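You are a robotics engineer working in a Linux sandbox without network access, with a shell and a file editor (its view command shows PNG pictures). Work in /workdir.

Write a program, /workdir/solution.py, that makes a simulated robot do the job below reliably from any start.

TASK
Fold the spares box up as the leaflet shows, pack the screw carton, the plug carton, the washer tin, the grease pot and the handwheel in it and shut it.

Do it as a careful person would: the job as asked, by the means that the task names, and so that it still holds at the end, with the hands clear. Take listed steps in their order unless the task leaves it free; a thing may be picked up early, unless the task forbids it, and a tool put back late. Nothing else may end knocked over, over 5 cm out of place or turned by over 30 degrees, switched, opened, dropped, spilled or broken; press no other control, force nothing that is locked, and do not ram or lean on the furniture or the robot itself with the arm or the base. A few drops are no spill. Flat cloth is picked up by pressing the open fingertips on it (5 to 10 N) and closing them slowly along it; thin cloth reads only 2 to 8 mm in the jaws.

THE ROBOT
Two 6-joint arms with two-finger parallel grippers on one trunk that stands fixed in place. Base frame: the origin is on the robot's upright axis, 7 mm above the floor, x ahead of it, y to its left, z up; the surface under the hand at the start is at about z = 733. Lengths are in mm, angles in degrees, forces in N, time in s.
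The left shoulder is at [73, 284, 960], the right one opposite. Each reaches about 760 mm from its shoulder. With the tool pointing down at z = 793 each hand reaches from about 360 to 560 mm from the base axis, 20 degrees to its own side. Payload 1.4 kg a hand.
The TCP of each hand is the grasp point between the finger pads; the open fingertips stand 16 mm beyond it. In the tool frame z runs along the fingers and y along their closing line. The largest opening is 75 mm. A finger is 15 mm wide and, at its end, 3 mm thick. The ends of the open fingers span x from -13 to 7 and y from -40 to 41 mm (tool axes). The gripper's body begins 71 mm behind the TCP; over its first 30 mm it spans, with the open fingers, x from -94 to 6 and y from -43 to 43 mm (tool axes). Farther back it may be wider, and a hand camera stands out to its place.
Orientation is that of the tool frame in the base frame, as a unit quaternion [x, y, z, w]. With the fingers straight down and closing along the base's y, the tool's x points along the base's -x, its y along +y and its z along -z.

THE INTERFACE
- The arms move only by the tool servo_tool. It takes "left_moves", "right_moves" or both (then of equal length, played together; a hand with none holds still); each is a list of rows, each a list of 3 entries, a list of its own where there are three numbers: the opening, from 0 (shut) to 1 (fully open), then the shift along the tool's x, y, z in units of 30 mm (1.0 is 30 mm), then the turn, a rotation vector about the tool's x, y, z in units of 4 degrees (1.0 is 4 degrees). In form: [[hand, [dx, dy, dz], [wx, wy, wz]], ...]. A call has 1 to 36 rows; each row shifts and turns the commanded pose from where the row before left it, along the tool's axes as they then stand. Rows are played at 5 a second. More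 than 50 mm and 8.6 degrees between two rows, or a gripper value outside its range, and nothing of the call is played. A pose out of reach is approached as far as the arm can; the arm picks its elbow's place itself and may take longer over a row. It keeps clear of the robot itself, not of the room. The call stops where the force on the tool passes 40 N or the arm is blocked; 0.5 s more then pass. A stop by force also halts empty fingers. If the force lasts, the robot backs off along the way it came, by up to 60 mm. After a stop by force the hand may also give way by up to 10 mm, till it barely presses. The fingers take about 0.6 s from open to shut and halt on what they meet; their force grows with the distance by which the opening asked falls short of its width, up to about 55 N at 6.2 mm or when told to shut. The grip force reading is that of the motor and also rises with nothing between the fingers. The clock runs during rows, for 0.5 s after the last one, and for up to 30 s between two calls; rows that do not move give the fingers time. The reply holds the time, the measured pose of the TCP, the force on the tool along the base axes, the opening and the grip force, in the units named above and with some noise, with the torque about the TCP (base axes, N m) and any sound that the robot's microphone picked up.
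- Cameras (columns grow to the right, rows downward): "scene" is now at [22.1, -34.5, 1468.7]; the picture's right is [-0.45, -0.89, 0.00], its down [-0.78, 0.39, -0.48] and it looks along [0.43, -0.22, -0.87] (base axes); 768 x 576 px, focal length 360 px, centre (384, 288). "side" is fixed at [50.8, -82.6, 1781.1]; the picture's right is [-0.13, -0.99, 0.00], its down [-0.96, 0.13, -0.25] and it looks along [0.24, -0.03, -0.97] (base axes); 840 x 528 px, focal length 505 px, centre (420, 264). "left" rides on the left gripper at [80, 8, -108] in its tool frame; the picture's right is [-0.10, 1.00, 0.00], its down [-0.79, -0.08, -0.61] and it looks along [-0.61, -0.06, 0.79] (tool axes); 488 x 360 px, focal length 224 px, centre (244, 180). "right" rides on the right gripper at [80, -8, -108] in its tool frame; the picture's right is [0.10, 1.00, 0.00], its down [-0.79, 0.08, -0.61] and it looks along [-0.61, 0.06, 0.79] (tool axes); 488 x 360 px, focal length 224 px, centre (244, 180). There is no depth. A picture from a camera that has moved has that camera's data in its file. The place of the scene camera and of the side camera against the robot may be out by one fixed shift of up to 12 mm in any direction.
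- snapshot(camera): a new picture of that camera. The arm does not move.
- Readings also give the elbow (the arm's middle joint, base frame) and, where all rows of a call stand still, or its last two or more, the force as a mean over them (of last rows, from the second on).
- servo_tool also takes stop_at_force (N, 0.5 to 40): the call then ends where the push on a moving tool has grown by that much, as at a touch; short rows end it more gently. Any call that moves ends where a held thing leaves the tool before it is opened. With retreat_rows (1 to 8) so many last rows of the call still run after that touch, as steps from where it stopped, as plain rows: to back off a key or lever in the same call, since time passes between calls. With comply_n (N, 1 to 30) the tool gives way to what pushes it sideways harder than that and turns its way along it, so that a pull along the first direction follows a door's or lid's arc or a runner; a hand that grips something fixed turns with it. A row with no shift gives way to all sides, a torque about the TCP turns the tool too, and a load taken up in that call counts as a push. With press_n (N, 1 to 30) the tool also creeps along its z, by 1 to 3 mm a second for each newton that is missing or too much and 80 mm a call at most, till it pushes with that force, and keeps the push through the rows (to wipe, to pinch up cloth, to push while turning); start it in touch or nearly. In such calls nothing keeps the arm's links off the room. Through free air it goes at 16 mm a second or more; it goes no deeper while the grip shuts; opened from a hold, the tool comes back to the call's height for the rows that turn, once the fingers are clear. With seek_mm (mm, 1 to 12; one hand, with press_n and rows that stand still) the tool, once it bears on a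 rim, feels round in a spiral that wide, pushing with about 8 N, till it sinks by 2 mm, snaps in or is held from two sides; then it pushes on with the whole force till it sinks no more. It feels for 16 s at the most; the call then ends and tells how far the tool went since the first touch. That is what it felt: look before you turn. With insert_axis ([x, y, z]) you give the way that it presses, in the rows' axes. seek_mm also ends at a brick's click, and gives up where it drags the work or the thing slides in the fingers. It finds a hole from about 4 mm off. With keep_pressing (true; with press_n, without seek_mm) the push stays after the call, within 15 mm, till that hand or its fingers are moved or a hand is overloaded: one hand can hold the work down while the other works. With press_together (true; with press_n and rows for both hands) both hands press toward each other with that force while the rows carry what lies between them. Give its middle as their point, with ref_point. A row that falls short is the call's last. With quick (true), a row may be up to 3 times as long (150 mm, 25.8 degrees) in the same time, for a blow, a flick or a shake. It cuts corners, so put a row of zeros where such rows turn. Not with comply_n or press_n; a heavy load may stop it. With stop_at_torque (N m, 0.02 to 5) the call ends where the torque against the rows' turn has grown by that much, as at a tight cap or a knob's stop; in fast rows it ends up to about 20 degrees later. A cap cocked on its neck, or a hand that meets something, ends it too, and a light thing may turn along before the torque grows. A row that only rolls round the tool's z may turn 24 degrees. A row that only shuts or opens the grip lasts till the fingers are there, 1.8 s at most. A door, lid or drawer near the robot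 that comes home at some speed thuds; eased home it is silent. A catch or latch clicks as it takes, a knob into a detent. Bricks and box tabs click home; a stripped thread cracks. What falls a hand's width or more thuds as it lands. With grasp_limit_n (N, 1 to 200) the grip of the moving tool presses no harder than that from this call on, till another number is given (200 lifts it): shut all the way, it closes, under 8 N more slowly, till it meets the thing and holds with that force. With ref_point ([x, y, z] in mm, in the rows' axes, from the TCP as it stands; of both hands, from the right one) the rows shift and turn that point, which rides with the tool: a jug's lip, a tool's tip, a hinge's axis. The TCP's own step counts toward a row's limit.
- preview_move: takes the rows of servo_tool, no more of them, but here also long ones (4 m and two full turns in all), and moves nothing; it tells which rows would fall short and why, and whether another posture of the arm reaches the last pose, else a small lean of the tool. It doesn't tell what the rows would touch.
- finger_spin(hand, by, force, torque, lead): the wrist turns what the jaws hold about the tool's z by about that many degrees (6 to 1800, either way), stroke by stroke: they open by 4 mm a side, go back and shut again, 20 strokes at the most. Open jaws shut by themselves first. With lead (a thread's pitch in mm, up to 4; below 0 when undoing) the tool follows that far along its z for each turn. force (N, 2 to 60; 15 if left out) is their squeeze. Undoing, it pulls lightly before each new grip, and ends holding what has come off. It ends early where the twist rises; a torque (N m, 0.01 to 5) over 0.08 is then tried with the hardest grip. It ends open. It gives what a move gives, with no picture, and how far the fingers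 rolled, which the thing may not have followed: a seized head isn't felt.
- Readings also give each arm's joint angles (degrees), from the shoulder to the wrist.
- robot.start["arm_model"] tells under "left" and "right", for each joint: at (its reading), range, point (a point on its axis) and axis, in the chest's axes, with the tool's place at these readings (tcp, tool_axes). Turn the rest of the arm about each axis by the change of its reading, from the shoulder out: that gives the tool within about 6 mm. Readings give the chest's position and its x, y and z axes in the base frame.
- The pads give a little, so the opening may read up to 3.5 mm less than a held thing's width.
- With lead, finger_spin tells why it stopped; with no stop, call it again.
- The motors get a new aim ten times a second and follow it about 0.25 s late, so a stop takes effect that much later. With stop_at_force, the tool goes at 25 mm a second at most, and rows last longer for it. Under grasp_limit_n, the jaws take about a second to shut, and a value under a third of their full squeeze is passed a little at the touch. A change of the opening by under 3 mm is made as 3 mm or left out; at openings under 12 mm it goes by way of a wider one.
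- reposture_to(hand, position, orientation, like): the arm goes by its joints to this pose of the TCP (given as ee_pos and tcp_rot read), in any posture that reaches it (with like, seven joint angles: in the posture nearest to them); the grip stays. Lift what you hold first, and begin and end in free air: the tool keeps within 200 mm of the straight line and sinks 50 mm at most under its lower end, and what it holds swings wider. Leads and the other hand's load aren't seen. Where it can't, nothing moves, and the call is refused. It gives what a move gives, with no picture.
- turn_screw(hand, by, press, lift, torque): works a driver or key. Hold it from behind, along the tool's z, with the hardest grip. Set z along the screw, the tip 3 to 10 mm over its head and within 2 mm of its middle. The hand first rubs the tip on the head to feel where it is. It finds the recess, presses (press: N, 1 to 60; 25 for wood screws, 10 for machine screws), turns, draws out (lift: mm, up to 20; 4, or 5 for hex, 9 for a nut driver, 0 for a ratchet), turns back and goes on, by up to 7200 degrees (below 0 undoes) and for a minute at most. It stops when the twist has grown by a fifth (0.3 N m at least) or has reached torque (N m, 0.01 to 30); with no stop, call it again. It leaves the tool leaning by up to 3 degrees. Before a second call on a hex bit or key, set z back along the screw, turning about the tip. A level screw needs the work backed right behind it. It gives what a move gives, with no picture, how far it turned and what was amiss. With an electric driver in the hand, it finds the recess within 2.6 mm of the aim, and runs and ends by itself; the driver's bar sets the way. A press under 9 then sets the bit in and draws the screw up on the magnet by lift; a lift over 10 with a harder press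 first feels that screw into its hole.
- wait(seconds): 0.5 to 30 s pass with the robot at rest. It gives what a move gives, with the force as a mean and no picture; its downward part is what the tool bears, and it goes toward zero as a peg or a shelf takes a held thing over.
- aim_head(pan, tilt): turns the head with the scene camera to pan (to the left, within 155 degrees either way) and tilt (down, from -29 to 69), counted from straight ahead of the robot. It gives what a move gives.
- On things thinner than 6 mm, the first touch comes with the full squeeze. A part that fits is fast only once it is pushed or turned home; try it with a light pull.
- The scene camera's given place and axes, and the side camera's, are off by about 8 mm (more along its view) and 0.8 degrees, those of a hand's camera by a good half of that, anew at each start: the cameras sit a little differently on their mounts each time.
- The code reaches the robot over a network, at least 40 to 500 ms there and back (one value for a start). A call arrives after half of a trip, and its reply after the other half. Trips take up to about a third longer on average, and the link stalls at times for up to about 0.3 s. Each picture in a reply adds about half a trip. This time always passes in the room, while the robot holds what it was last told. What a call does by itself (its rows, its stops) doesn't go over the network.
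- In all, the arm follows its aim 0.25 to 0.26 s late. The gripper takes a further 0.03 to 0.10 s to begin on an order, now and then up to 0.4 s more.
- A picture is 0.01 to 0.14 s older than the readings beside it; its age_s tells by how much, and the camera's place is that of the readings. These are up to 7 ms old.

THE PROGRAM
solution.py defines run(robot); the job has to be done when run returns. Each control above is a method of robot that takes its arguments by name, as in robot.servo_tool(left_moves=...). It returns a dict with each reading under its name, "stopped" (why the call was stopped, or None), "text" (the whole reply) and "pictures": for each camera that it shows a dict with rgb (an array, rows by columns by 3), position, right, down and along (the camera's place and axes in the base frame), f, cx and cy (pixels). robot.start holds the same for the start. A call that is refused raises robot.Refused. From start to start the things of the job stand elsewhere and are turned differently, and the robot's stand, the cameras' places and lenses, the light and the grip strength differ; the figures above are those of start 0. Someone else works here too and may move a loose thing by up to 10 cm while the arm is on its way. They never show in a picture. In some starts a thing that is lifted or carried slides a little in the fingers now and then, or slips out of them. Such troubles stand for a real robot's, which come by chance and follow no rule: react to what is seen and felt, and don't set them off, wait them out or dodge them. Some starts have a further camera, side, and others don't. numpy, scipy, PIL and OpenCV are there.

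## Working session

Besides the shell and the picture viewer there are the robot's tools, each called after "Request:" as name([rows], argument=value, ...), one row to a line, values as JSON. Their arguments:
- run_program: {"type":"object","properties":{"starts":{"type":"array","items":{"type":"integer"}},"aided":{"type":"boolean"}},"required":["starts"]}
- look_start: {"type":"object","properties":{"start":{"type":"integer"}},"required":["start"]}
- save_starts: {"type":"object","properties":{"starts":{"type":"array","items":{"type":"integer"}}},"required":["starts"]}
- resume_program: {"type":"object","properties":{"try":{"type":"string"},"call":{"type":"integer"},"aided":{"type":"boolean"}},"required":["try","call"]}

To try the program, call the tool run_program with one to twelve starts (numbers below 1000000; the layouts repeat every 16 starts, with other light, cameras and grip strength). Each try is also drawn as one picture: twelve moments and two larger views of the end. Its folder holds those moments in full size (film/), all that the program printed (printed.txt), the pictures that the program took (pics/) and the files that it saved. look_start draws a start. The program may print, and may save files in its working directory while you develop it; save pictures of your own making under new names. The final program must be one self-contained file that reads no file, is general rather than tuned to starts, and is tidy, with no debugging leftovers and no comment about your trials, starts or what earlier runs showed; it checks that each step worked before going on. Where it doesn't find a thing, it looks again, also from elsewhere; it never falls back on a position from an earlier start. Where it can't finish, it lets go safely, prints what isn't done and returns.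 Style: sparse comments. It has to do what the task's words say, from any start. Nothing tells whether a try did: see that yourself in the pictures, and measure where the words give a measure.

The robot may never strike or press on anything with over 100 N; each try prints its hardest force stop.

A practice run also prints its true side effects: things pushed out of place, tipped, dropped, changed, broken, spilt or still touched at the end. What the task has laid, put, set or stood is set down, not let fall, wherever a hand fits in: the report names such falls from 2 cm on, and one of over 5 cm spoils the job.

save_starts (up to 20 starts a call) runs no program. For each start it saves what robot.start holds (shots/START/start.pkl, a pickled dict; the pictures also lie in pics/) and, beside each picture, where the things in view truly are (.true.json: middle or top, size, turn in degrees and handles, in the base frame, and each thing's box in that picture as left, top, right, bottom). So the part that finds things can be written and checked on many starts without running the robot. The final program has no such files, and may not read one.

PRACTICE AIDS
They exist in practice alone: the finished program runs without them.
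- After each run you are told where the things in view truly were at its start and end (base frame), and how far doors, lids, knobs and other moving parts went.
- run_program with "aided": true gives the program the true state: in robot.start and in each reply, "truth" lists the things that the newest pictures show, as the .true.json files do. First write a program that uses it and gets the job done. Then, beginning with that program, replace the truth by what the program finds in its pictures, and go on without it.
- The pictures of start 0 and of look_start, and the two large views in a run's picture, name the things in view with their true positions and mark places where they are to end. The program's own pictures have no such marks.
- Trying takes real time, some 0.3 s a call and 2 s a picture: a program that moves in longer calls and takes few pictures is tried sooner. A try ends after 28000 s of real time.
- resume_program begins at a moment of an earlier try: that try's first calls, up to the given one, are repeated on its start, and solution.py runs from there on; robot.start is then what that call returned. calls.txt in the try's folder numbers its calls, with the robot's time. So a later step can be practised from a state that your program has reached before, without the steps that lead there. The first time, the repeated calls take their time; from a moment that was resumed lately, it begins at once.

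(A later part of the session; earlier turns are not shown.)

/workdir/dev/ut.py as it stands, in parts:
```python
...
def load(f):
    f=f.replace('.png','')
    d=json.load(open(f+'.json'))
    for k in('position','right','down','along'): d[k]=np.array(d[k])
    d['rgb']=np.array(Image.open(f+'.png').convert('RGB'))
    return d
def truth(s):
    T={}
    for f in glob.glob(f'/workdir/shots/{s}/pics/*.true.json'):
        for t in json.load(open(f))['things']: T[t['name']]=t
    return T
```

```bash
cd /workdir; cat src/c_rig.py
```

```text
# ---------------------------------------------------------------- moving the arms

LAG = np.array([0.28, 0.68, 0.5, 0.45, 0.45, 0.43])
STIFFNESS = np.array([80, 80, 80, 10, 10, 10]) * 1e3
HOME = np.array([0.0, -8.0, 118.0, 70.0, 90.0, 0.0])


class Step:
    """A waypoint: the tool's point `at` comes to p, turned as R, and pushes there with the force `push`."""

    def __init__(self, p, R, width, at=TIP, push=0 * Z, speed=60.0, hold=0):
        self.p, self.R, self.width, self.at, self.push, self.speed, self.hold = p, R, width, at, push, speed, hold

    def but(self, **changes):
        return Step(**{**vars(self), **changes})


class Option:
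    """One way for a hand to do something, given by its key steps."""

    def __init__(self, hand, steps, cost=0.0, way=None):
        self.hand, self.steps, self.cost, self.way = hand, steps, cost, way
        self.merit, self.balls = -np.inf, None


class Arm:
    """One arm: its readings, what it has been told, and how its true pose differs from the one that is read."""

    def __init__(self, name, reply):
        self.name = name
        self.offsets, self.shift, self.doubt = np.zeros(6), np.zeros(3), 30.0
        self.read(reply)
        self.width = self.opening
        self.rebase()

    def read(self, reply):
        self.q = ik(self.name, np.array(reply[self.name + "_ee_pos"]), Rot.from_quat(reply[self.name + "_tcp_rot"]).as_matrix())
        self.opening = reply[self.name + "_opening"]
        self.force = np.array(reply.get(self.name + "_mean force", reply[self.name + "_ft_force"]))

    def rebase(self):
        self.aim, self.told = self.q, self.q
        self.push, self.lead = np.zeros(3), np.zeros(6)

    def pose(self, q=None, at=0 * Z):
        p, R = frames(self.name, (self.q if q is None else q) + self.offsets)[2:]
        return p + self.shift + R @ at, R

    def joints(self, p, R):
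        return ik(self.name, p - self.shift, R) - self.offsets

    def strain(self, q, at, push):
        """How far the soft joints must be told beyond q to push with this force."""
        points, axes, p, R = frames(self.name, q + self.offsets)
        levers = np.cross(axes, (p + np.einsum("...ij,...j", R, at))[..., None, :] - points)
        return np.degrees(np.einsum("...ij,...j", levers, push) / STIFFNESS)

    def rows(self, steps):
        """The steps as (aim, told, opening) for each fifth of a second."""
        rows = []
        for step in steps:
            p0, R0 = self.pose(self.aim, step.at)
            turn = Rot.from_matrix(R0.T @ step.R).as_rotvec(degrees=True)
            goal = self.joints(step.p - step.R @ step.at, step.R)
            n = 1 + int(max(np.linalg.norm(step.p - p0) * 5 / step.speed, np.linalg.norm(turn) / 5,
                            np.abs(goal - self.aim).max() / 5, np.linalg.norm(step.push - self.push) / 4))
            t = np.arange(1, n + 1) / n
            R = R0 @ rot(turn, t)
            aims = self.joints(p0 + np.outer(t, step.p - p0) - R @ step.at, R)
            strains = self.strain(aims, step.at, self.push + np.outer(t, step.push - self.push))
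            self.push, self.width = step.push, step.width
            rows += self.follow(aims, strains)
            rows += rows[-1:] * step.hold
        return rows

    def follow(self, aims, strains):
        rows = []
        for aim, strain in zip(aims, strains):
            self.lead = np.clip(self.lead + 2.0 * (aim - self.aim), -LAG, LAG)
            self.aim = aim
            rows.append((np.clip(aim + self.lead + strain, Q_LOW, Q_HIGH), self.width))
        return rows


class Rig:
    """Both arms and what stands round them."""

    def __init__(self, robot):
        self.robot = robot
        self.arms = {hand: Arm(hand, robot.start) for hand in HANDS}
        self.box, self.bench, self.walls, self.spares = None, [], [], {}
        self.heard = ""

    def play(self, hand, rows, **options):
        arm = self.arms[hand]
        moves = []
        for told, width in rows:
            for parts in range(1, 40):
                p, R = frames(hand, np.linspace(arm.told, told, parts + 1))[2:]
                shifts = np.einsum("nji,nj->ni", R[:-1], np.diff(p, axis=0)) / 30
                turns = Rot.from_matrix(R[:-1].transpose(0, 2, 1) @ R[1:]).as_rotvec(degrees=True) / 4
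                if np.linalg.norm(shifts, axis=1).max() < 1.5 and np.linalg.norm(turns, axis=1).max() < 2.1:
                    break
            moves += [[min(width / OPEN, 1.0), s.tolist(), t.tolist()] for s, t in zip(shifts, turns)]
            arm.told = told
        for k in range(0, len(moves), 36):
            reply = self.robot.servo_tool(**{hand + "_moves": moves[k:k + 36]}, **options)
            self.heard += reply["text"]
            for each in self.arms.values():
                each.read(reply)
            trouble = reply["stopped"] or [reply[key] for key in reply if "out of reach" in key]
            if trouble:
                arm.rebase()
                if "left the tool" in trouble:
                    return self.play(hand, rows[-1:] * 3, **options)
                raise Failed(f"the {hand} arm was stopped: {trouble}")

    def move(self, hand, steps, grip=None):
        self.play(hand, self.arms[hand].rows(steps), **({"grasp_limit_n": grip} if grip else {}))

    def urge(self, hand, step, way, most=5.0):
        """Adds to a step's push till the soft arm has come as far along this way as it should."""
        arm = self.arms[hand]
        for _ in range(3):
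            short = (step.p - arm.pose(at=step.at)[0]) @ way
            if short < 1.5:
                break
            give = np.array([arm.pose(arm.aim + arm.strain(arm.aim, step.at, axis), step.at)[0] - step.p for axis in (X, Y, Z)])
            more = np.linalg.solve(give, way * short)
            step = step.but(push=step.push + more * min(1, most / np.linalg.norm(more)))
            self.move(hand, [step])
        return step

    def room(self, hand, aims, told, widths, touching=(), box=None):
        """The room that is left in each posture beyond what is needed, and the balls of the postures that are told.

        The fingers' ends may touch the things that are named."""
        arm, box = self.arms[hand], box or self.box
        true, radii = arm_balls(hand, aims + arm.offsets, widths)
        true += arm.shift
        balls = arm_balls(hand, told, widths)[0]
        room = 4 * (np.minimum(np.minimum(aims, told) - Q_LOW, Q_HIGH - np.maximum(aims, told)).min(1) - 2)
        every = self.bench + (box.blocks() if box else []) + [spare.block() for spare in self.spares.values()]
        others = (self.bench * ("bench" not in touching) + (box.blocks(touching) if box else [])
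                  + [spare.block() for name, spare in self.spares.items() if name not in touching])
        for centres, part, blocks, needed, weight in (
                (balls, slice(-11), TRUNK, 6, 1), (true, slice(None), self.walls, 12 + arm.doubt, 1),
                (true, slice(PADS, -11), every, 5 + arm.doubt, 1.5), (true, slice(PADS), others, 1 + arm.doubt, 3)):
            live = room > -25
            gaps = block_gaps(centres[live, part], radii[part], blocks)
            room[live] = np.minimum(room[live], weight * (gaps.min(1) - needed))
        return room, balls

    def apart(self, hand, balls):
        """The room to spare between postures of one arm and the other arm as it stands."""
        other = self.arms[OTHER[hand]]
        centres, radii = arm_balls(other.name, np.array([other.told, other.q]), other.width)
        return ball_gaps(balls, centres, radii).min(1) - 14

    def rate(self, options, touching=(), box=None, alone=True):
        """The options that can be carried out, the best first."""
        for hand, arm in self.arms.items():
            own = [option for option in options if option.hand == hand]
            if not own:
                continue
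            p, R, width, at, push = (np.array([getattr(step, key) for option in own for step in option.steps])
                                     for key in ("p", "R", "width", "at", "push"))
            aims = arm.joints(p - np.einsum("nij,nj->ni", R, at), R)
            room, balls = self.room(hand, aims, aims + arm.strain(aims, at, push), width, touching, box)
            end = 0
            for option in own:
                part = slice(end, end + len(option.steps))
                end = part.stop
                least = room[part].min()
                if least > -2 and not alone:
                    least = min(least, self.apart(hand, balls[part]).min())
                if least > -2 and np.abs(np.diff(aims[part], axis=0)).max(initial=0) < 100:
                    option.merit, option.balls = merit(least) - option.cost, balls[part]
        return sorted((option for option in options if option.balls is not None), key=lambda option: -option.merit)

    def choose(self, options, touching=(), box=None, alone=True):
        rated = self.rate(options, touching, box, alone)
        if not rated:
            raise Failed("no hand can get there")
        return rated[0]

    def pair(self, works, holds):
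        """The best of the rated options for two hands that are to work together, and their merit."""
        best, top = None, -np.inf
        radii = arm_balls("left", HOME[None], 0)[1]
        for work in works[:60]:
            for hold in [option for option in holds if option.hand != work.hand][:300]:
                if work.merit + hold.merit + merit(99) <= top:
                    break
                gap = ball_gaps(work.balls, hold.balls[1:], radii).min() - 14
                if gap > -2 and work.merit + hold.merit + merit(gap) > top:
                    best, top = (work, hold), work.merit + hold.merit + merit(gap)
        if best is None:
            raise Failed("the two hands cannot get there together")
        return *best, top

    def route(self, hand, goal, width):
        """Joint angles along a free way to the goal, or None."""
        arm = self.arms[hand]

        def room(aims):
            left, balls = self.room(hand, aims, aims, max(width, arm.opening))
            return np.minimum(left - 8, self.apart(hand, balls))

        def line(a, b):
            far = np.linalg.norm(arm.pose(a)[0] - arm.pose(b)[0])
            return np.linspace(a, b, 2 + int(max(np.abs(b - a).max() / 3.5, far / 14)))[1:]

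        ends = np.array([arm.aim, goal])
        p, R = arm.pose(ends)
        rng = np.random.default_rng(0)
        nodes = [ends, HOME[None]] + [arm.joints(p + Z * up, R) for up in (30, 70, 130)]
        nodes += [arm.joints(p + rng.normal((0, 0, 60), 50), R) for _ in range(15)]
        nodes += [rng.dirichlet((1, 1, 0.5), 60) @ np.vstack([ends, HOME]) + rng.normal(0, 14, (60, 6))]
        nodes = np.vstack(nodes)
        free = room(nodes)
        keep = np.r_[True, True, free[2:] > 0]
        nodes, slack = nodes[keep], np.minimum(free[keep] - 2, 0)
        cost = np.linalg.norm((nodes[:, None] - nodes) * (1, 1, 1, 0.6, 0.6, 0.3), axis=2) + 8
        checked = set()
        for _ in range(250):
            before = dijkstra(cost, indices=1, return_predecessors=True)[1]
            if before[0] < 0:
                break
            way = [0]
            while way[-1] != 1:
                way.append(before[way[-1]])
            for a, b in zip(way, way[1:]):
                aims = line(nodes[a], nodes[b])
                k = np.arange(1, len(aims) + 1)
                if (a, b) not in checked and (room(aims) < np.minimum(np.minimum(slack[a] + k, slack[b] + len(k) - k), 0)).any():
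                    cost[a, b] = cost[b, a] = 0
                    break
                checked.add((a, b))
            else:
                return np.vstack([line(nodes[a], nodes[b])[::-2][::-1] for a, b in zip(way, way[1:])])
        return None

    def go(self, hand, goal, width):
        aims = self.route(hand, goal, width)
        if aims is None:
            raise Failed(f"there is no free way for the {hand} arm")
        self.arms[hand].width = width
        self.play(hand, self.arms[hand].follow(aims, 0 * aims))

    def travel(self, hand, step):
        self.go(hand, self.arms[hand].joints(step.p - step.R @ step.at, step.R), step.width)

    def park(self, hand):
        aims = np.array([[pan, *HOME[1:]] for pan in (-45, -25, -5)])
        aim = aims[np.argmax(np.minimum(self.room(hand, aims, aims, OPEN)[0], 30))]
        if np.abs(self.arms[hand].aim - aim).max() > 2:
            self.go(hand, aim, self.arms[hand].width)


def merit(room):
    return -25 * np.exp(-room / 14)
```

```bash
cd /workdir; cat src/d_see.py src/e_job.py
```

```text
# ---------------------------------------------------------------- seeing

MOUNTS = {"left": ((79.7, 8.1, -108.1), (-0.4974, -0.5472, 1.6015)), "right": ((80.7, -8.3, -107.3), (-0.5342, -0.4841, 1.4144))}
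FINGER_OUTLINE = np.array([(9.8, 19, -48), (6, 7.5, -10.5), (6, 2.7, 16), (6, 0, 16), (-7, 0, 16), (-40, -0.3, -34)])


def turned(vector):
    return Rot.from_rotvec(vector, degrees=True).as_matrix()


def rim_samples():
    """Points along the edges of each panel, the way out of the panel there, and whether that edge is a cut one."""
    rows = []
    for index, (_, _, _, flat) in enumerate(PANELS.values()):
        for a, b in zip(flat, np.roll(flat, -1, 0)):
            out = unit(np.cross(b - a, Z))
            out *= np.sign(out @ (a - flat.mean(0)))
            for point in np.linspace(a, b, 2 * int(np.linalg.norm(b - a) / 7) + 1)[1::2]:
                cut = all(cv2.pointPolygonTest(np.float32(other[3][:, :2]), tuple((point + out)[:2]), False) < 0 for other in PANELS.values())
                rows.append((index, point, out, cut))
    return [np.array(column) for column in zip(*rows)]


RIM_PANEL, RIM_POINT, RIM_OUT, RIM_CUT = rim_samples()


def rim(box):
    """The rim's points in the room, with the ways out and the panels' normals."""
    shifts, turns = (np.array(part)[RIM_PANEL] for part in zip(*map(box.pose, PANELS)))
    return shifts + np.einsum("nij,nj->ni", turns, RIM_POINT), np.einsum("nij,nj->ni", turns, RIM_OUT), turns[..., 2]


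class Lens:
    def __init__(self, place, axes, f, centre):
        self.place, self.axes, self.f, self.centre = place, axes, f, centre

    def pixels(self, points):
        seen = (points - self.place) @ self.axes
        return np.clip(seen[..., :2] * self.f / np.maximum(seen[..., 2:], 1.0), -2e4, 2e4) + self.centre

    def on_level(self, pixels, z):
        rays = (pixels - self.centre) / self.f @ self.axes.T[:2] + self.axes[:, 2]
        return self.place + rays * (z - self.place[2]) / np.minimum(rays[..., 2:], -0.05)

    def edges(self, points, alongs, outs):
        """The pixels of points on edges, and the edges' normals in the picture."""
        at = self.pixels(points)
        normals = unit(self.pixels(points + alongs) - at)[:, ::-1] * (-1, 1)
        return at, normals * np.sign(((self.pixels(points + outs) - at) * normals).sum(1))[:, None]


def sample(image, pixels):
    return map_coordinates(image, [pixels[..., 1], pixels[..., 0]], np.float32, order=1)


def across(image, at, normals, offsets):
    return sample(image, at[:, None] + normals[:, None] * np.reshape(offsets, (-1, 1)))


class View:
    """A picture, with its colours sorted."""

    def __init__(self, camera, picture, q):
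        self.camera, self.picture, self.q = camera, picture, q
        self.rgb = cv2.GaussianBlur(np.float32(picture["rgb"]), (0, 0), 0.8)
        r, g, b = np.moveaxis(self.rgb, 2, 0)
        warm, golden = (r - g) / (r + g + 8), (g - b) / (g + b + 8)
        bench = (warm < -0.025) & (golden > 0.02)
        cast = np.median([warm[bench], golden[bench]], 1) - (-0.095, 0.04) if bench.sum() > 300 else (0.02, 0.06)
        self.ruddy, self.warm, self.golden = r - g, warm - cast[0], golden - cast[1]
        self.card = (np.abs(self.warm - 0.095) < 0.05) & (np.abs(self.golden - 0.135) < 0.08)
        self.green = (self.warm < -0.045) & (self.golden > -0.04)
        self.kind = np.float32(self.card) - (self.green | (np.abs(self.warm + 0.005) < 0.04) & (g > 95))

    def lens(self, errors, play=0.0):
        """The errors are the shift and turn on the mount, that of the focal length in percent, and those of the arm."""
        picture = self.picture
        if self.camera == "scene":
            place = picture["position"] + errors[:3]
            axes = turned(errors[3:6]) @ Rot.from_matrix(np.transpose([picture[key] for key in ("right", "down", "along")])).as_matrix()
        else:
            p, R = frames(self.camera, self.q + errors[7:13] + play)[2:]
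            place = p + errors[13:16] + R @ (MOUNTS[self.camera][0] + errors[:3])
            axes = R @ turned(errors[3:6]) @ Rot.from_rotvec(MOUNTS[self.camera][1]).as_matrix()
        return Lens(place, axes, picture["f"] * (1 + errors[6] / 100), np.array([picture["cx"], picture["cy"]]) - 0.5)

    def cover(self, lens, box):
        mask = np.zeros(self.card.shape, np.uint8)
        for name in PANELS:
            cv2.fillPoly(mask, [np.int32(lens.pixels(box.outline(name)).round())], 1)
        return mask

    def skyline(self, lens, box):
        """Which of the rim's points lie on the box's outline, how far off the middle of the card, and their normals."""
        points, outs, faces = rim(box)
        alongs = np.cross(outs, faces)
        aside = np.cross(alongs, points - lens.place)
        aside *= np.sign((aside * outs).sum(1))[:, None]
        lift = np.sign((aside * faces).sum(1))[:, None] * CARD / 2
        at, normals = lens.edges(points + lift * faces, alongs, unit(aside))
        free = across(self.cover(lens, box), at, normals, (2, 5, 8)).max(1) == 0
        free &= (at > 3).all(1) & (at < 2 * lens.centre - 3).all(1)
        return free, lift[free], normals[free]

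    def card_edges(self, at, normals, reach):
        """How far along each normal the card ends; nan where it doesn't."""
        offsets = np.arange(-reach - 3, reach + 3.1, 0.5)
        kind, ruddy = (across(image, at, normals, offsets) for image in (self.kind, self.ruddy))
        drop = ruddy[:, 4:-8] - ruddy[:, 8:-4]
        score = drop * (kind[:, :-12] > 0.5) * (kind[:, 12:] < -0.5) * (1 - 0.5 * np.abs(offsets[6:-6]) / reach)
        rows, k = np.arange(len(at)), score[:, 1:-1].argmax(1) + 1
        before, peak, after = drop[rows, k - 1], drop[rows, k], drop[rows, k + 1]
        found = (score[rows, k] > 3) & (peak >= np.maximum(before, after))
        return np.where(found, offsets[k + 6] + 0.25 * (before - after) / np.minimum(before - 2 * peak + after, -1e-6), np.nan)


def mount_error(view):
    """How far a hand's camera sits from its nominal place, from the outline of the open fingers."""
    corners = FINGER_OUTLINE + Y * OPEN / 2
    points, alongs = [], []
    for side, (a, b, count) in product((1, -1), zip(corners, corners[1:], (12, 8, 3, 3, 12))):
        points += list(np.linspace(a, b, count + 2)[1:-1] * (1, side, 1))
        alongs += [unit(b - a) * (side, 1, side)] * count
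    points, picture = np.array(points), view.picture
    place, turn = MOUNTS[view.camera]
    lens = Lens(place, Rot.from_rotvec(turn).as_matrix(), picture["f"], np.array([picture["cx"], picture["cy"]]) - 0.5)
    normals = unit(lens.pixels(points + alongs) - lens.pixels(points))[:, ::-1] * (-1, 1)
    slopes = np.gradient(view.rgb[..., :2].max(2))[::-1]

    def contrast(pixels):
        return sum(sample(slope, pixels) * normals[:, k] for k, slope in enumerate(slopes))

    shifts = np.array(list(product(np.arange(-16.5, 17, 1.5), repeat=3)))
    shift = shifts[np.tanh(contrast(lens.pixels(points - shifts[:, None])) / 4).mean(1).argmax()]
    for reach in (4, 2.5, 2):
        tried = lens.pixels(points - shift) + np.multiply.outer(np.arange(-reach, reach + 0.1, 0.25), normals)
        edges = tried[contrast(tried).argmax(0), np.arange(len(points))]
        shift = least_squares(lambda s: ((lens.pixels(points - s) - edges) * normals).sum(1), shift, loss="soft_l1", f_scale=0.4).x
    return shift


# ---------------------------------------------------------------- folding

ALL_CARD = ("bench", *PANELS)
ATTITUDES = [(leaning(yaw, toward, lean), lean) for lean in (0, 17, 34)
             for toward in range(0, 360 if lean else 1, 45) for yaw in range(0, 360, 45)]


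def lowest(R, width=0.0):
    """The point of the fingertips that touches a level surface first."""
    return TIP - np.clip(10 * R[2], -1, 1) * (5, 2 + width / 2, 0)


def holds(rig, box, spots, force):
    options = []
    for hand, spot, (R, lean) in product(HANDS, spots, ATTITUDES):
        down = Step(box.at(*spot, CARD), R, 0, lowest(R), speed=30)
        options.append(Option(hand, [down.but(p=down.p - 70 * R[:, 2]), down, down.but(push=force)], lean / 8))
    return rig.rate(options, ("bench", "base", "back wall", "lid"), box)


@contextmanager
def holding(rig, work, hold):
    rig.park(work.hand)
    rig.travel(hold.hand, hold.steps[0])
    rig.move(hold.hand, hold.steps[1:])
    rig.travel(work.hand, work.steps[0])
    yield
    rig.park(work.hand)
    rig.move(hold.hand, hold.steps[::-1])


class Hinge:
    """Steps for an open hand that reaches across a crease. A positive roll turns it the way the card folds."""

    def __init__(self, box, name, way):
        self.origin, self.axes = box.crease(name)
        self.along, self.flip, self.pitch = way

    def out(self, angle):
        return self.axes @ rot(Y, -angle)[:, 0]

    def point(self, angle, radius):
        return self.origin + self.axes[:, 1] * self.along + self.out(angle) * radius - self.out(angle + 90) * CARD / 2

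    def step(self, p, roll, width, finger=1, depth=0.0, **more):
        """The pad of the outer (1) or the inner (-1) finger at p, so far from its end."""
        R = self.axes @ rot(Y, -roll) @ rot(X, self.pitch) @ leaning(90 * self.flip)
        up = R.T @ self.out(roll + 90)
        across = finger * np.sign(R[:, 1] @ self.axes[:, 0]) * width / 2
        return Step(p, R, width, TIP + (-5 * np.clip(10 * up[0], -1, 1), across, 0) + depth * up, **more)


def sweep_steps(hinge, span, start, end, moment):
    """The outer finger comes down beside a panel's edge, leans on it and takes it round its crease."""
    height = span * np.sin(np.radians(start))
    depth = min(height, 17.0)
    force = moment / span
    lean = 1.75 * force if depth < 7 else force * np.cos(np.radians(start))
    edge = hinge.step(hinge.point(start, span), -8, 55, depth=depth, speed=30)
    beside = edge.but(p=edge.p + 9 * hinge.out(0))
    steps = [beside.but(p=beside.p + (depth + 25) * Z), beside]
    if depth < 7:
        steps += [beside.but(push=-5 * Z, hold=1), edge.but(push=-max(lean, 7) * hinge.out(0) - 3 * Z, hold=3)]
        end = min(end, 48)
    else:
        steps += [edge.but(push=-lean * hinge.out(0), hold=2)]
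    for angle in np.linspace(start, end, 2 + int((end - start) / 9))[1:]:
        roll, width = np.interp(angle, (start, start + 60), (-8, 4)), np.interp(angle, (40, 90), (55, 32))
        push = force * min(0.2 + (angle - start) / (15 + start / 2), 1) * hinge.out(angle + 90)
        if angle < 90 + roll:
            push -= hinge.out(angle) * (lean if depth < 7 else max(lean * np.cos(np.radians(angle)), 0.4 * force))
            steps.append(hinge.step(hinge.point(angle, span), roll, width, depth=depth, push=push))
        else:
            steps.append(hinge.step(hinge.point(angle, span - depth), roll, width, push=push * span / (span - depth) - 0.3 * force * hinge.out(angle)))
    return steps


def plan_sweep(rig, box, name, span, end, moment, alongs, spots):
    options = []
    for way in product(alongs, (1, -1), range(-30, 31, 10)):
        hinge = Hinge(box, name, way)
        steps = sweep_steps(hinge, span, 0, end, moment)[:4] + sweep_steps(hinge, span, 25, end, moment)[:2:-4][::-1]
        options += [Option(hand, steps, abs(way[2]) / 6 + abs(way[0]) / 40, way) for hand in HANDS]
    return rig.pair(rig.rate(options, ALL_CARD, box), holds(rig, box, spots, 4 * box.crease(name)[1][:, 0] - 23 * Z))


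def turn_up(rig, name, span, goal, alongs, spots):
    moment = 280
    work, hold, _ = plan_sweep(rig, rig.box, name, span, 165, moment, alongs, spots)
    print(name, work.hand, work.way, round(_), end=': ')
    with holding(rig, work, hold):
        end = 13 + goal / 0.62
        for _ in range(5):
            hinge = Hinge(rig.box, name, work.way)
            steps = sweep_steps(hinge, span, max(rig.box.angles[name], 0), end, moment)
            rig.move(work.hand, steps)
            brief(rig, work.hand, name, '')
            last = steps[-1]
            if last.width < 40:
                last = rig.urge(work.hand, last, hinge.out(end + 90))
                brief(rig, work.hand, name, f'urged {end:.0f}')
            rig.move(work.hand, [last.but(push=0 * Z), last.but(p=np.r_[last.p[:2], rig.box.centre[2] + 75] + 25 * hinge.out(0), push=0 * Z)])
            rest = angle(rig, name)
            print('rest', rest, end=' || ')
            if rest > goal - 4:
                break
            if last.width < 40:
                end = min(end + (goal - rest), 176)
    look(rig)


def ear_steps(box, name, R, start, end):
    origin, axes = box.crease(name)
    origin = origin + axes[:, 1] * np.sign(axes[2, 1]) * 12
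    steps = []
    for angle in np.linspace(start - 15, end, 2 + int((end - start) / 15)):
        out, _, ahead = (axes @ rot(Y, -angle)).T
        steps.append(Step(origin + 35 * out - 10 * ahead, R, 0, np.array([-3.0, 0, 6]), ahead * np.clip((angle - start) / 10, 0, 2)))
    over = [step.but(p=np.r_[step.p[:2], box.centre[2] + 85], push=0 * Z) for step in (steps[0], steps[-1])]
    return [over[0], *steps, over[1]]


def turn_in(rig, name, end=138):
    box = rig.box
    options = []
    for R, lean in ATTITUDES:
        steps = ear_steps(box, name, R, 0, end)
        options += [Option(hand, [steps[k] for k in (0, 1, 4, 7, -2)], lean / 8, R) for hand in HANDS]
    work, hold, _ = rig.pair(rig.rate(options, (name,)), holds(rig, box, list(product((-50, 50), (-50, 40))), -12 * Z))
    print(name, work.hand, work.way[:, 2] * 10, round(_), end=': ')
    with holding(rig, work, hold):
        steps = ear_steps(box, name, work.way, box.angles[name], end)
        rig.move(work.hand, steps[:-1])
        brief(rig, work.hand, name, '')
        rig.urge(work.hand, steps[-2], unit(steps[-2].push), 2)
        brief(rig, work.hand, name, 'urged')
        rig.move(work.hand, [steps[-3].but(push=0 * Z), steps[-4].but(push=0 * Z), steps[-4].but(p=steps[-4].p + 45 * Z, push=0 * Z)])
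    look(rig)


def drag(rig, centre, yaw):
    box, goal = rig.box, rig.box.moved(centre, yaw)
    options = []
    for hand, x, y, turn, pitch in product(HANDS, (-40, 20), (-40, 40), range(0, 360, 30), (-20, 0, 20)):
        a, b = (Step(each.at(x, y, CARD), each.axes @ leaning(turn) @ rot(Y, pitch), OPEN, TIP - 5 * np.sign(pitch) * X, speed=30) for each in (box, goal))
        pull = 4.5 * unit(b.p - a.p) - 9 * Z
        options.append(Option(hand, [a.but(p=a.p + 70 * Z), a, a.but(push=-9 * Z), a.but(push=pull), b.but(push=pull), b.but(push=-9 * Z), b, b.but(p=b.p + 70 * Z)], abs(pitch) / 5))
    best = rig.choose(options, ALL_CARD)
    rig.park(OTHER[best.hand])
    rig.travel(best.hand, best.steps[0])
    rig.move(best.hand, best.steps[1:])
    rig.box = goal
```

```bash
cd /workdir; cat src/x_practice.py src/x_lib.py src/x5.py src/x6.py; cat dev/S.py dev/dry.py dev/ut.py dev/mont.py
```

```text
np.set_printoptions(precision=1, suppress=True, linewidth=200)
CAL = {0: ((733., -1, 570, 30, 195, 620), [0.18, 0.16, -0.25, 0.14, 0.34, 1.56, 2.35, 5.85, -2.16], [-0.1, 0.4, 0.72, 0.77, -1.66, 1.11, 13.06, -1.78, 0.94]),
       12: ((741., 39, 477, 66, 113, 640), [-0.36, 0.0, 1.82, -6.13, 1.29, 6.36, -16.67, 1.7, 6.29], [0.03, 0.6, -0.47, -2.75, 0.09, -1.07, -11.93, 2.02, 1.82])}


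def practice(robot, n):
    if 't' not in robot.start: robot.start = robot.wait(seconds=0.5)
    rig = Rig(robot)
    if n is None:
        for h in HANDS: rig.go(h,HOME-(10,0,0,0,0,0),OPEN)
        robot.aim_head(pan=-5,tilt=62)
        T={t['name']:t for t in robot.start['truth']+robot.snapshot(camera='scene')['truth']}; l=T['leaflet']; yaw=l['yaw']+90; v,u,_=rot(Z,yaw).T@l['centre']
        z,foot,u,edge,end,cal=T['spares box']['foot_top_z'][0],v-60,-u,v-430,600,[]; rig.T=T
    else: (z, yaw, foot, u, edge, end), *cal = CAL[n]
    for arm, c in zip(rig.arms.values(), cal):
        arm.offsets, arm.shift, arm.doubt = np.array(c[:6]), np.array(c[6:]), 0
    B = rot(Z, yaw)
    rig.z = z
    rig.bench = [block(Z * z, B, (edge, -end, -40), (foot + 121, 700, 0))]
    rig.walls = [block(Z * z, B, (foot + 121, -2000, -40), (2000, 2000, 2000)), block(Z * z, B, (-500, -end, -40), (2000, -2000, 2000)),
                 block(Z * z + B @ (foot, -u, 0), B @ rot(Y, 22.2), (0, -210, 0), (50, 210, 319))]
    look(rig)
    return rig


def look(rig, *cams, tag=''):
    seen = {}
    for c in cams or ('scene', 'side'):
        for t in rig.robot.snapshot(camera=c).get('truth', []): seen[t['name'].replace('spares box ', '')] = t
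    b = seen.get('spares box')
    if b and not (rig.box and 'r' in vars(rig.robot)): rig.box = Box([*b['centre'][:2], rig.z], b['yaw'], rig.box and rig.box.angles)
    for k, t in seen.items():
        if 'now' in t: rig.box.angles[k] = t['now']
    print('LOOK', tag, (b['centre'], b['yaw'], b['tilt']) if b else '', ' '.join(''.join(w[0] for w in k.split()) + f"={t['now']:.0f}" for k, t in sorted(seen.items()) if 'now' in t and abs(t['now']) > .5))


def say(rig, hand, step, tag=''):
    a = rig.arms[hand]; b = rig.box; p, R = a.pose(at=step.at)
    print(tag, hand[0], 'at', b.axes.T @ (p - b.centre), 'err', b.axes.T @ (p - step.p), Rot.from_matrix(R @ step.R.T).as_rotvec(degrees=True) @ b.axes, 'F', b.axes.T @ a.force, 'w', a.opening, end=' ')



def run(robot):
    import traceback
    try:
        main(robot)
    except Exception as e:
        print('\nERR', repr(e), [f'{f.name}:{f.lineno}' for f in traceback.extract_tb(e.__traceback__)][1:])


def angle(rig, name):
    tilt=None; a=None
    if 'r' in vars(rig.robot): rig.box.angles[name]=a=86; return a
    for c in ('left','right','scene'):
        for t in rig.robot.snapshot(camera=c)['truth']:
            if t['name']=='spares box': tilt=t['tilt']; rig.box=rig.box.moved([*t['centre'][:2], rig.z], t['yaw'])
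            if 'now' in t: rig.box.angles[t['name'][11:]]=t['now']
            if t['name'].endswith(name): a=t['now']
        if a is not None: break
    if tilt: print('tilt',tilt,end=' ')
    return a or 0


def brief(rig,h,name,tag):
    th=angle(rig,name); o,A=rig.box.crease(name); a=rig.arms[h]
    print(tag,th,((A@rot(Y,-th)).T@-a.force)[::2],end=' | '); return th


def main(robot):
    rig = practice(robot, 12)
    drag(rig,rig.box.at(-5,-55,0),40); look(rig)
    for name in ('left side','right side'):
        turn_up(rig,name,49,87,(-60,-30,0,30,60),list(product((-50,0,50),(-55,0,55))))
    for name in ('left front ear','right front ear','right back ear','left back ear'):
        turn_in(rig,name)


def main(robot):
    import pickle
    rig = practice(robot, None); rng=np.random.default_rng(0); L=[]; b=rig.box
    for h in HANDS: rig.park(h)
    L.append(dict(h='scene',p=robot.snapshot(camera='scene')['pictures']['scene']))
    for h in HANDS:
        O=[]
        for i in range(400):
            R=leaning(rng.uniform(0,360),rng.uniform(0,360),rng.uniform(0,38))
            aim=b.at(*[(-100,-140),(100,-140),(110,130),(0,-100)][i%4],0); view=R@(-.5,0,.87)
            if view[2]>-.6: continue
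            p=aim-view*rng.uniform(220,330)-R@(80,0,-108)
            if p[2]>rig.z+80: O.append(Option(h,[Step(p,R,OPEN,0*Z)]))
        rig.rate(O,alone=False); O=[o for o in O if o.merit>-10][:22]; a=rig.arms[h]
        while O:
            o=min(O,key=lambda o:np.abs(a.joints(o.steps[0].p,o.steps[0].R)-a.aim).max()); O.remove(o)
            try: rig.travel(h,o.steps[0])
            except Failed as e: print(str(e)[-70:]); continue
            q1=a.q; a.read(robot.wait(seconds=.5))
            L.append(dict(h=h,q=a.q,q1=q1,aim=a.aim,told=a.told,lead=a.lead,w=a.opening,p=robot.snapshot(camera=h)['pictures'][h]))
        rig.park(h)
    pickle.dump((rig.T,L),open('cal.pkl','wb')); print(len(L))
import sys,pickle,time,glob,json
sys.dont_write_bytecode=True
for _f in ('a_kin','b_box','c_rig','d_see'): exec(compile(open(f'/workdir/src/{_f}.py').read(),f'/workdir/src/{_f}.py','exec'))
np.set_printoptions(precision=1,suppress=True,linewidth=200)
import sys,pickle,numpy as np,time
sys.path.insert(0,'/workdir'); sys.dont_write_bytecode=True
import solution as S
from ut import truth
class Fake:
    class Refused(Exception): pass
    def __init__(s,n):
        s.start=pickle.load(open(f'/workdir/shots/{n}/start.pkl','rb')); s.r={k:v for k,v in s.start.items() if k!='arm_model'}; s.r['truth']=[t for t in truth(n).values() if 'now' not in t]
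        s.start['truth']=s.r['truth']
        if len(sys.argv)>2:
            b=[t for t in s.r['truth'] if t['name']=='spares box'][0]; x,y,w=map(float,sys.argv[2:5]); b['centre'][:2]=x,y; b['yaw']=w
            for a in sys.argv[5:]:
                k,v=a.split('='); s.r['truth']+=[dict(name=n,now=float(v)) for n in S.PANELS if ''.join(w[0] for w in n.split())==k]
    def servo_tool(s,**k):
        for h in S.HANDS:
            p=np.array(s.r[h+'_ee_pos']);R=S.Rot.from_quat(s.r[h+'_tcp_rot']).as_matrix()
            for g,d,w in k.get(h+'_moves',[]): p=p+R@np.array(d)*30;R=R@S.Rot.from_rotvec(np.radians(w)*4).as_matrix()
            s.r[h+'_ee_pos']=p;s.r[h+'_tcp_rot']=S.Rot.from_matrix(R).as_quat()
        return s.r
    def __getattr__(s,n): return lambda **k:s.r
S.brief=S.say=lambda *a,**k:None
S.print=lambda *a,**k: not a or str(a[0])=='LOOK' or print(*a,**k)
t=time.time()
S.run(Fake(int(sys.argv[1]) if len(sys.argv)>1 else 0))
print('dry ok',round(time.time()-t))
import json, numpy as np, cv2, glob, pickle
from PIL import Image
from scipy.spatial.transform import Rotation as Rot
np.set_printoptions(precision=1, suppress=True, linewidth=200)
def load(f):
    f=f.replace('.png','')
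    d=json.load(open(f+'.json'))
    for k in('position','right','down','along'): d[k]=np.array(d[k])
    d['rgb']=np.array(Image.open(f+'.png').convert('RGB'))
    return d
def truth(s):
    T={}
    for f in glob.glob(f'/workdir/shots/{s}/pics/*.true.json'):
        for t in json.load(open(f))['things']: T[t['name']]=t
    return T
import sys, numpy as np
from PIL import Image, ImageDraw
# usage: mont.py out cols scale [rot] files...
out=sys.argv[1]; cols=int(sys.argv[2]); sc=float(sys.argv[3]); fs=sys.argv[4:]
rot=False; crop=None
if fs[0]=='rot': rot=True; fs=fs[1:]
if fs[0].startswith('crop'): crop=tuple(map(int,fs[0][4:].split(','))); fs=fs[1:]
ims=[]
for f in fs:
    im=Image.open(f).convert('RGB')
    if crop: im=im.crop(crop)
    if rot: im=im.rotate(180)
    im=im.resize((int(im.width*sc),int(im.height*sc)),Image.LANCZOS)
    ImageDraw.Draw(im).text((3,3),f.split('/')[-1],fill=(255,255,0))
    ims.append(im)
w=max(i.width for i in ims);h=max(i.height for i in ims)
M=Image.new('RGB',(w*cols,h*((len(ims)+cols-1)//cols)))
for k,i in enumerate(ims): M.paste(i,(w*(k%cols),h*(k//cols)))
M.save(out)
```

```bash
cd /workdir; cat dev/u1.py dev/u3.py
```

```text
from S import *
out={}
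for s in (5,12,19,26):
    T,L=pickle.load(open(f'../runs/029_start{s}/cal.pkl','rb'))
    b=T['spares box']
    P=np.array([(PANELS[n[11:]][3].min(0)+PANELS[n[11:]][3].max(0))[:2]/2 for n in T if n[11:] in PANELS]);Q=np.array([T[n]['centre'][:2] for n in T if n[11:] in PANELS])
    o=least_squares(lambda x:(P@rot(Z,x[2])[:2,:2].T+x[:2]-Q).ravel(),[*b['centre'][:2],b['yaw']])
    box=Box([*o.x[:2],np.mean(b['foot_top_z']+[b['centre'][2]])-1.5],o.x[2]); D=[]; col={}
    for d in L[1:]:
        v=View(d['h'],d['p'],d['q']); l0=v.lens(np.zeros(16)); x=np.zeros(6)
        ln=lambda x:Lens(l0.place+x[:3],turned(x[3:])@l0.axes,l0.f*.99,l0.centre)
        pts,outs,faces=rim(box)
        for reach in (45,30,20,12,7,4,3,2):
            free,lift,n=v.skyline(ln(x),box); Pn=pts[free]+lift*faces[free]; at=ln(x).pixels(Pn); off=v.card_edges(at,n,reach); ok=~np.isnan(off)
            tg=(at+n*off[:,None])[ok]
            o=least_squares(lambda x:np.r_[((ln(x).pixels(Pn[ok])-tg)*n[ok]).sum(1),x/[30,30,30,8,8,8]*reach/4],x,loss='cauchy',f_scale=reach/5); x=o.x
        d.update(m=(Pn[ok],tg,n[ok]),idx=np.nonzero(free)[0][ok],x=x,lens=ln(x),n=ok.sum(),e=np.median(abs(o.fun[:-6])),res=o.fun[:-6]); D.append(d)
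        m=cv2.erode(v.cover(ln(x),box),np.ones((9,9)))>0; m&=v.warm>.04; d['mount']=mount_error(v)
        col.setdefault(d['h'],[]).append(np.c_[v.warm[m],v.golden[m]][::20]); d['p']={k:w for k,w in d['p'].items() if k!='rgb'}
    print(s,' '.join(f"{d['n']}:{d['e']:.2f}" for d in D))
    for h,c in col.items(): print(h,np.percentile(np.vstack(c),[1,50,99],axis=0).T.ravel()*100)
    for h in HANDS: M=np.array([d['mount'] for d in D if d['h']==h]); print(h,np.median(M,0),np.median(abs(M-np.median(M,0)),0),abs(M-np.median(M,0)).max(0))
    out[s]=(box,D)
pickle.dump(out,open('u1.pkl','wb'))
from S import *
out=pickle.load(open('u1.pkl','rb'))
G={'turn':(3,.6),'f':(1,1.5),'mount':(3,.7),'off':(6,4),'shift':(3,10),'tilt':(2,3),'tr':(2,3),'sgn':(5,.5),'cxy':(3,3),'link':(3,3),'gain':(6,.03),'back':(6,1),'grav':(5,3),'tool':(3,5),'sin':(12,2)}
def grav(h,q):
    P,A,p,R=frames(h,q); ms=[((P[1]+P[2])/2,1.4,2),((P[2]+P[3])/2,1.,3),((P[3]+P[4])/2,.45,4),(p+R@(-44,0,-120),1.,6)]
    return np.array([sum(np.cross(A[j],c-P[j])[2]*-m*.0098 for c,m,k in ms if j<k) for j in range(1,6)])/[8,8,1,1,1]
for use in [['turn','f','mount','off']+k.split() for k in ('shift tool sgn',)]:
  print(use[3:],end=' ')
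  for s,(box,D) in out.items():
    for h in HANDS:
        E=[d for d in D if d['h']==h and d['n']>35]; mt=np.median([d['mount'] for d in E],0)
        Q=np.array([d['q'] for d in E]); LD=np.array([d['lead']/LAG for d in E]); GV=np.array([grav(h,q) for q in Q])
        I=np.concatenate([np.full(d['n'],i) for i,d in enumerate(E)]); Pn,Tg,N=(np.vstack([d['m'][k] for d in E]) for k in range(3)); p0=E[0]['p']
        sig=np.concatenate([np.full(*G[k]) for k in use])
        def un(x):
            v={k:np.zeros(n) for k,(n,_) in G.items()};i=0
            for k in use: v[k]=x[i:i+G[k][0]]*G[k][1];i+=G[k][0]
            return v
        def cams(x):
            v=un(x); q=Q+LD*(-.15,-.03,-.02,-.02,-.06,-.05)+np.c_[0*Q[:,0],GV*.8]+v['off']+(Q-Q.mean(0))*v['gain']+LD*v['back']+np.c_[0*Q[:,0],GV*v['grav']+np.tanh(GV/.05)*v['sgn']]+np.sin(np.radians(Q))*v['sin'][:6]+np.cos(np.radians(Q))*v['sin'][6:]
            p,R=frames(h,q)[2:]; B=turned([*v['tilt'],0]); o=np.array([60,300*SIDE[h],960]); p=(p-o)@B.T+o+v['shift']; R=B@R; p=p+R@v['tool']; R=R@turned([*v['tr'],0]); PP=frames(h,q)[0]; p=p+sum(unit(PP[:,k+2]-PP[:,k+1])*v['link'][k] for k in range(3))
            return p+R@(MOUNTS[h][0]+mt+v['mount']),R@turned(v['turn'])@Rot.from_rotvec(MOUNTS[h][1]).as_matrix(),p0['f']*(1+v['f'][0]/100),p+R@TIP
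        def px(C,R,f,k=slice(None)):
            Yc=np.einsum('ni,nij->nj',Pn[k]-C,R); return ((Yc[:,:2]/Yc[:,2:]*f+(p0['cx']-.5,p0['cy']-.5)-Tg[k])*N[k]).sum(1)
        def res(x):
            C,R,f,_=cams(x); return np.r_[px(C[I],R[I],f),x]
        o=least_squares(res,np.zeros(len(sig)),loss='soft_l1',f_scale=1)
        C,R,f,tip=cams(o.x); er=[]
        for i in range(len(E)):
            k=I==i
            y=least_squares(lambda y:np.r_[px(tip[i]+y[:3]+turned(y[3:])@(C[i]-tip[i]),np.array([turned(y[3:])@R[i]]*k.sum()),f,k)/.3,y/[3,3,3,1,1,1]],np.zeros(6),loss='soft_l1').x; er.append(np.linalg.norm(y[:3]))
        print('%.2f %.1f/%.1f'%(np.median(abs(o.fun)),np.median(er),np.percentile(er,90)),end=' | ')
        print('\n  ',s,h,un(o.x)['sgn'].round(2).tolist(),np.array(er),[round(np.median(abs(o.fun[:len(I)][I==i])),1).item() for i in range(len(E))])
  print()
```

View /workdir/v/top16.png

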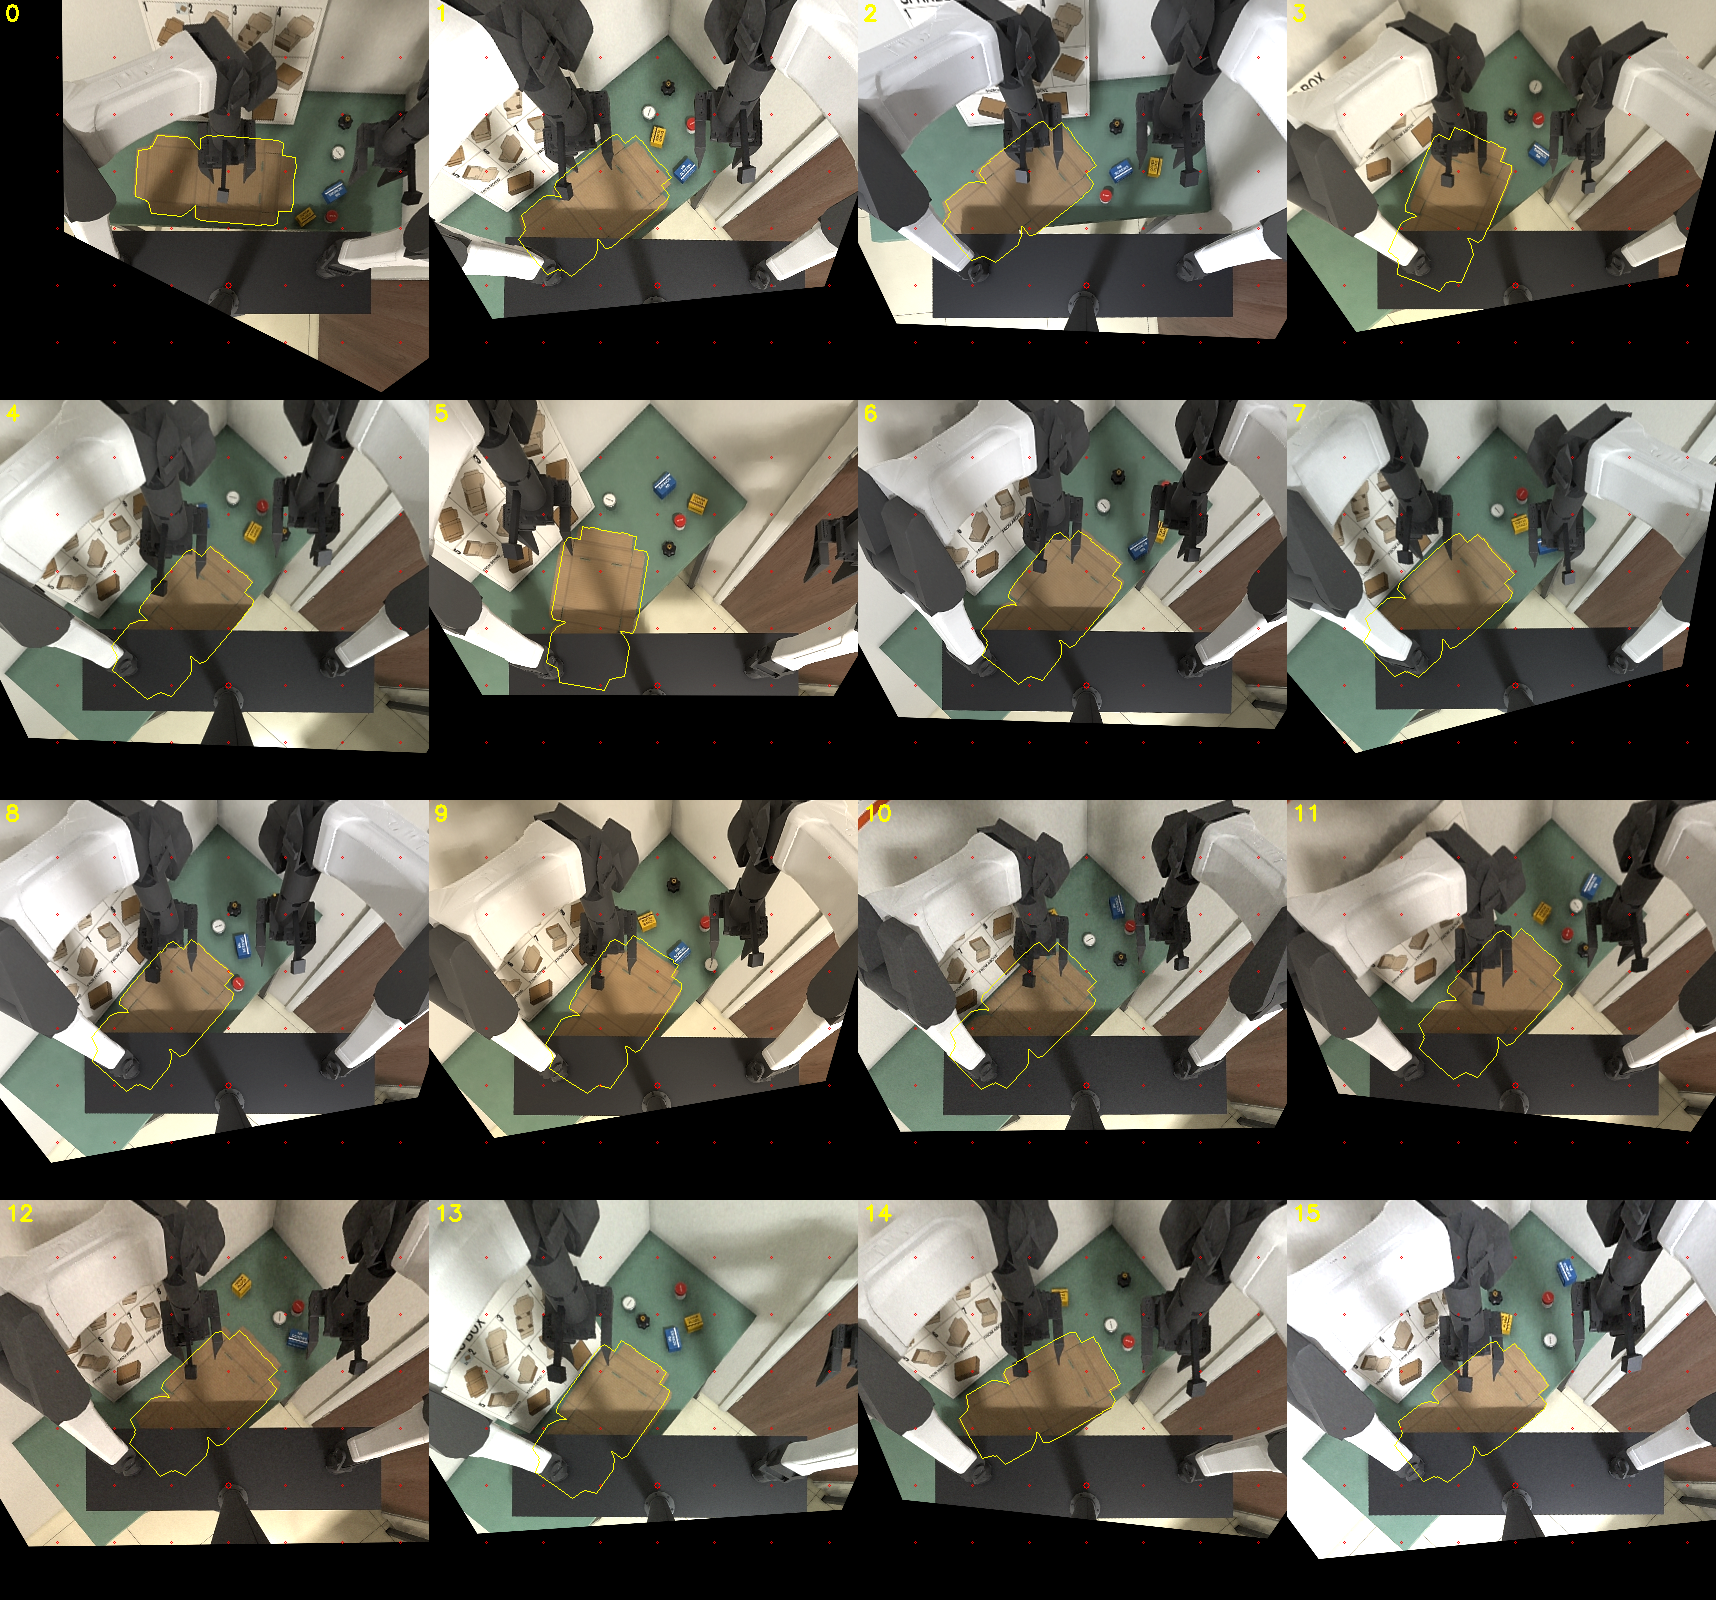

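```bash
cd /workdir; ls runs/028_start12/pics | grep png | tail -14 | tr '\n' ' '; F=$(ls runs/028_start12/pics/*.png | tail -9); python3 dev/mont.py v/m.png 3 0.8 $F; python3 - <<'E'
import pickle,sys
sys.path.insert(0,'dev')
from ut import *
for s in range(16):
    st=pickle.load(open(f'shots/{s}/start.pkl','rb')); T=truth(s)
    print(s,T['spares box']['foot_top_z'][0],st['left_ee_pos'],st['right_ee_pos'],st['chest position'])
E
```

```text
035_left.png 038_left.png 040_left.png 044_scene.png 045_side.png 054_left.png 056_left.png 059_left.png 061_left.png 064_left.png 068_left.png 071_left.png 075_scene.png 076_side.png 0 733.0 [273.2, -16.6, 946.2] [267.9, -369.9, 943.4] [0.0, -0.2, 960.1]
1 734.0 [293.3, 158.0, 1010.2] [306.9, -131.0, 1004.1] [-0.0, -0.1, 960.0]
2 733.0 [315.4, 104.2, 945.6] [287.5, -169.1, 1002.8] [-0.1, -0.0, 960.0]
3 743.0 [304.9, 138.7, 954.2] [302.4, -136.6, 954.6] [-0.0, -0.1, 960.0]
4 733.0 [254.0, 104.0, 1009.8] [301.1, -140.8, 1017.0] [-0.1, 0.2, 960.1]
5 747.0 [326.6, 224.6, 1002.4] [276.6, -438.6, 959.6] [0.0, 0.2, 960.1]
6 743.0 [323.8, 76.8, 956.6] [345.1, -189.9, 955.2] [-0.0, -0.1, 960.0]
7 737.0 [333.6, 209.8, 948.2] [315.8, -96.4, 948.7] [0.1, 0.0, 960.0]
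8 750.0 [304.2, 134.6, 962.0] [314.6, -109.9, 962.1] [0.0, -0.2, 959.9]
9 749.0 [311.5, 115.5, 961.6] [351.8, -176.2, 960.6] [0.0, 0.0, 960.1]
10 735.0 [315.8, 103.3, 947.5] [349.0, -184.0, 947.2] [-0.0, -0.0, 960.0]
11 745.0 [267.3, 59.7, 957.2] [325.1, -224.1, 957.1] [-0.1, -0.0, 959.9]
12 741.0 [318.8, 95.9, 953.1] [320.0, -228.0, 952.1] [-0.0, 0.0, 960.0]
13 738.0 [292.4, 160.3, 1021.6] [277.7, -440.3, 948.6] [0.0, 0.1, 959.9]
14 736.0 [316.5, 100.4, 977.1] [278.5, -179.0, 1016.4] [0.2, 0.0, 960.1]
15 735.0 [261.1, 77.5, 987.4] [291.4, -161.2, 1025.0] [0.1, 0.1, 960.1]
```

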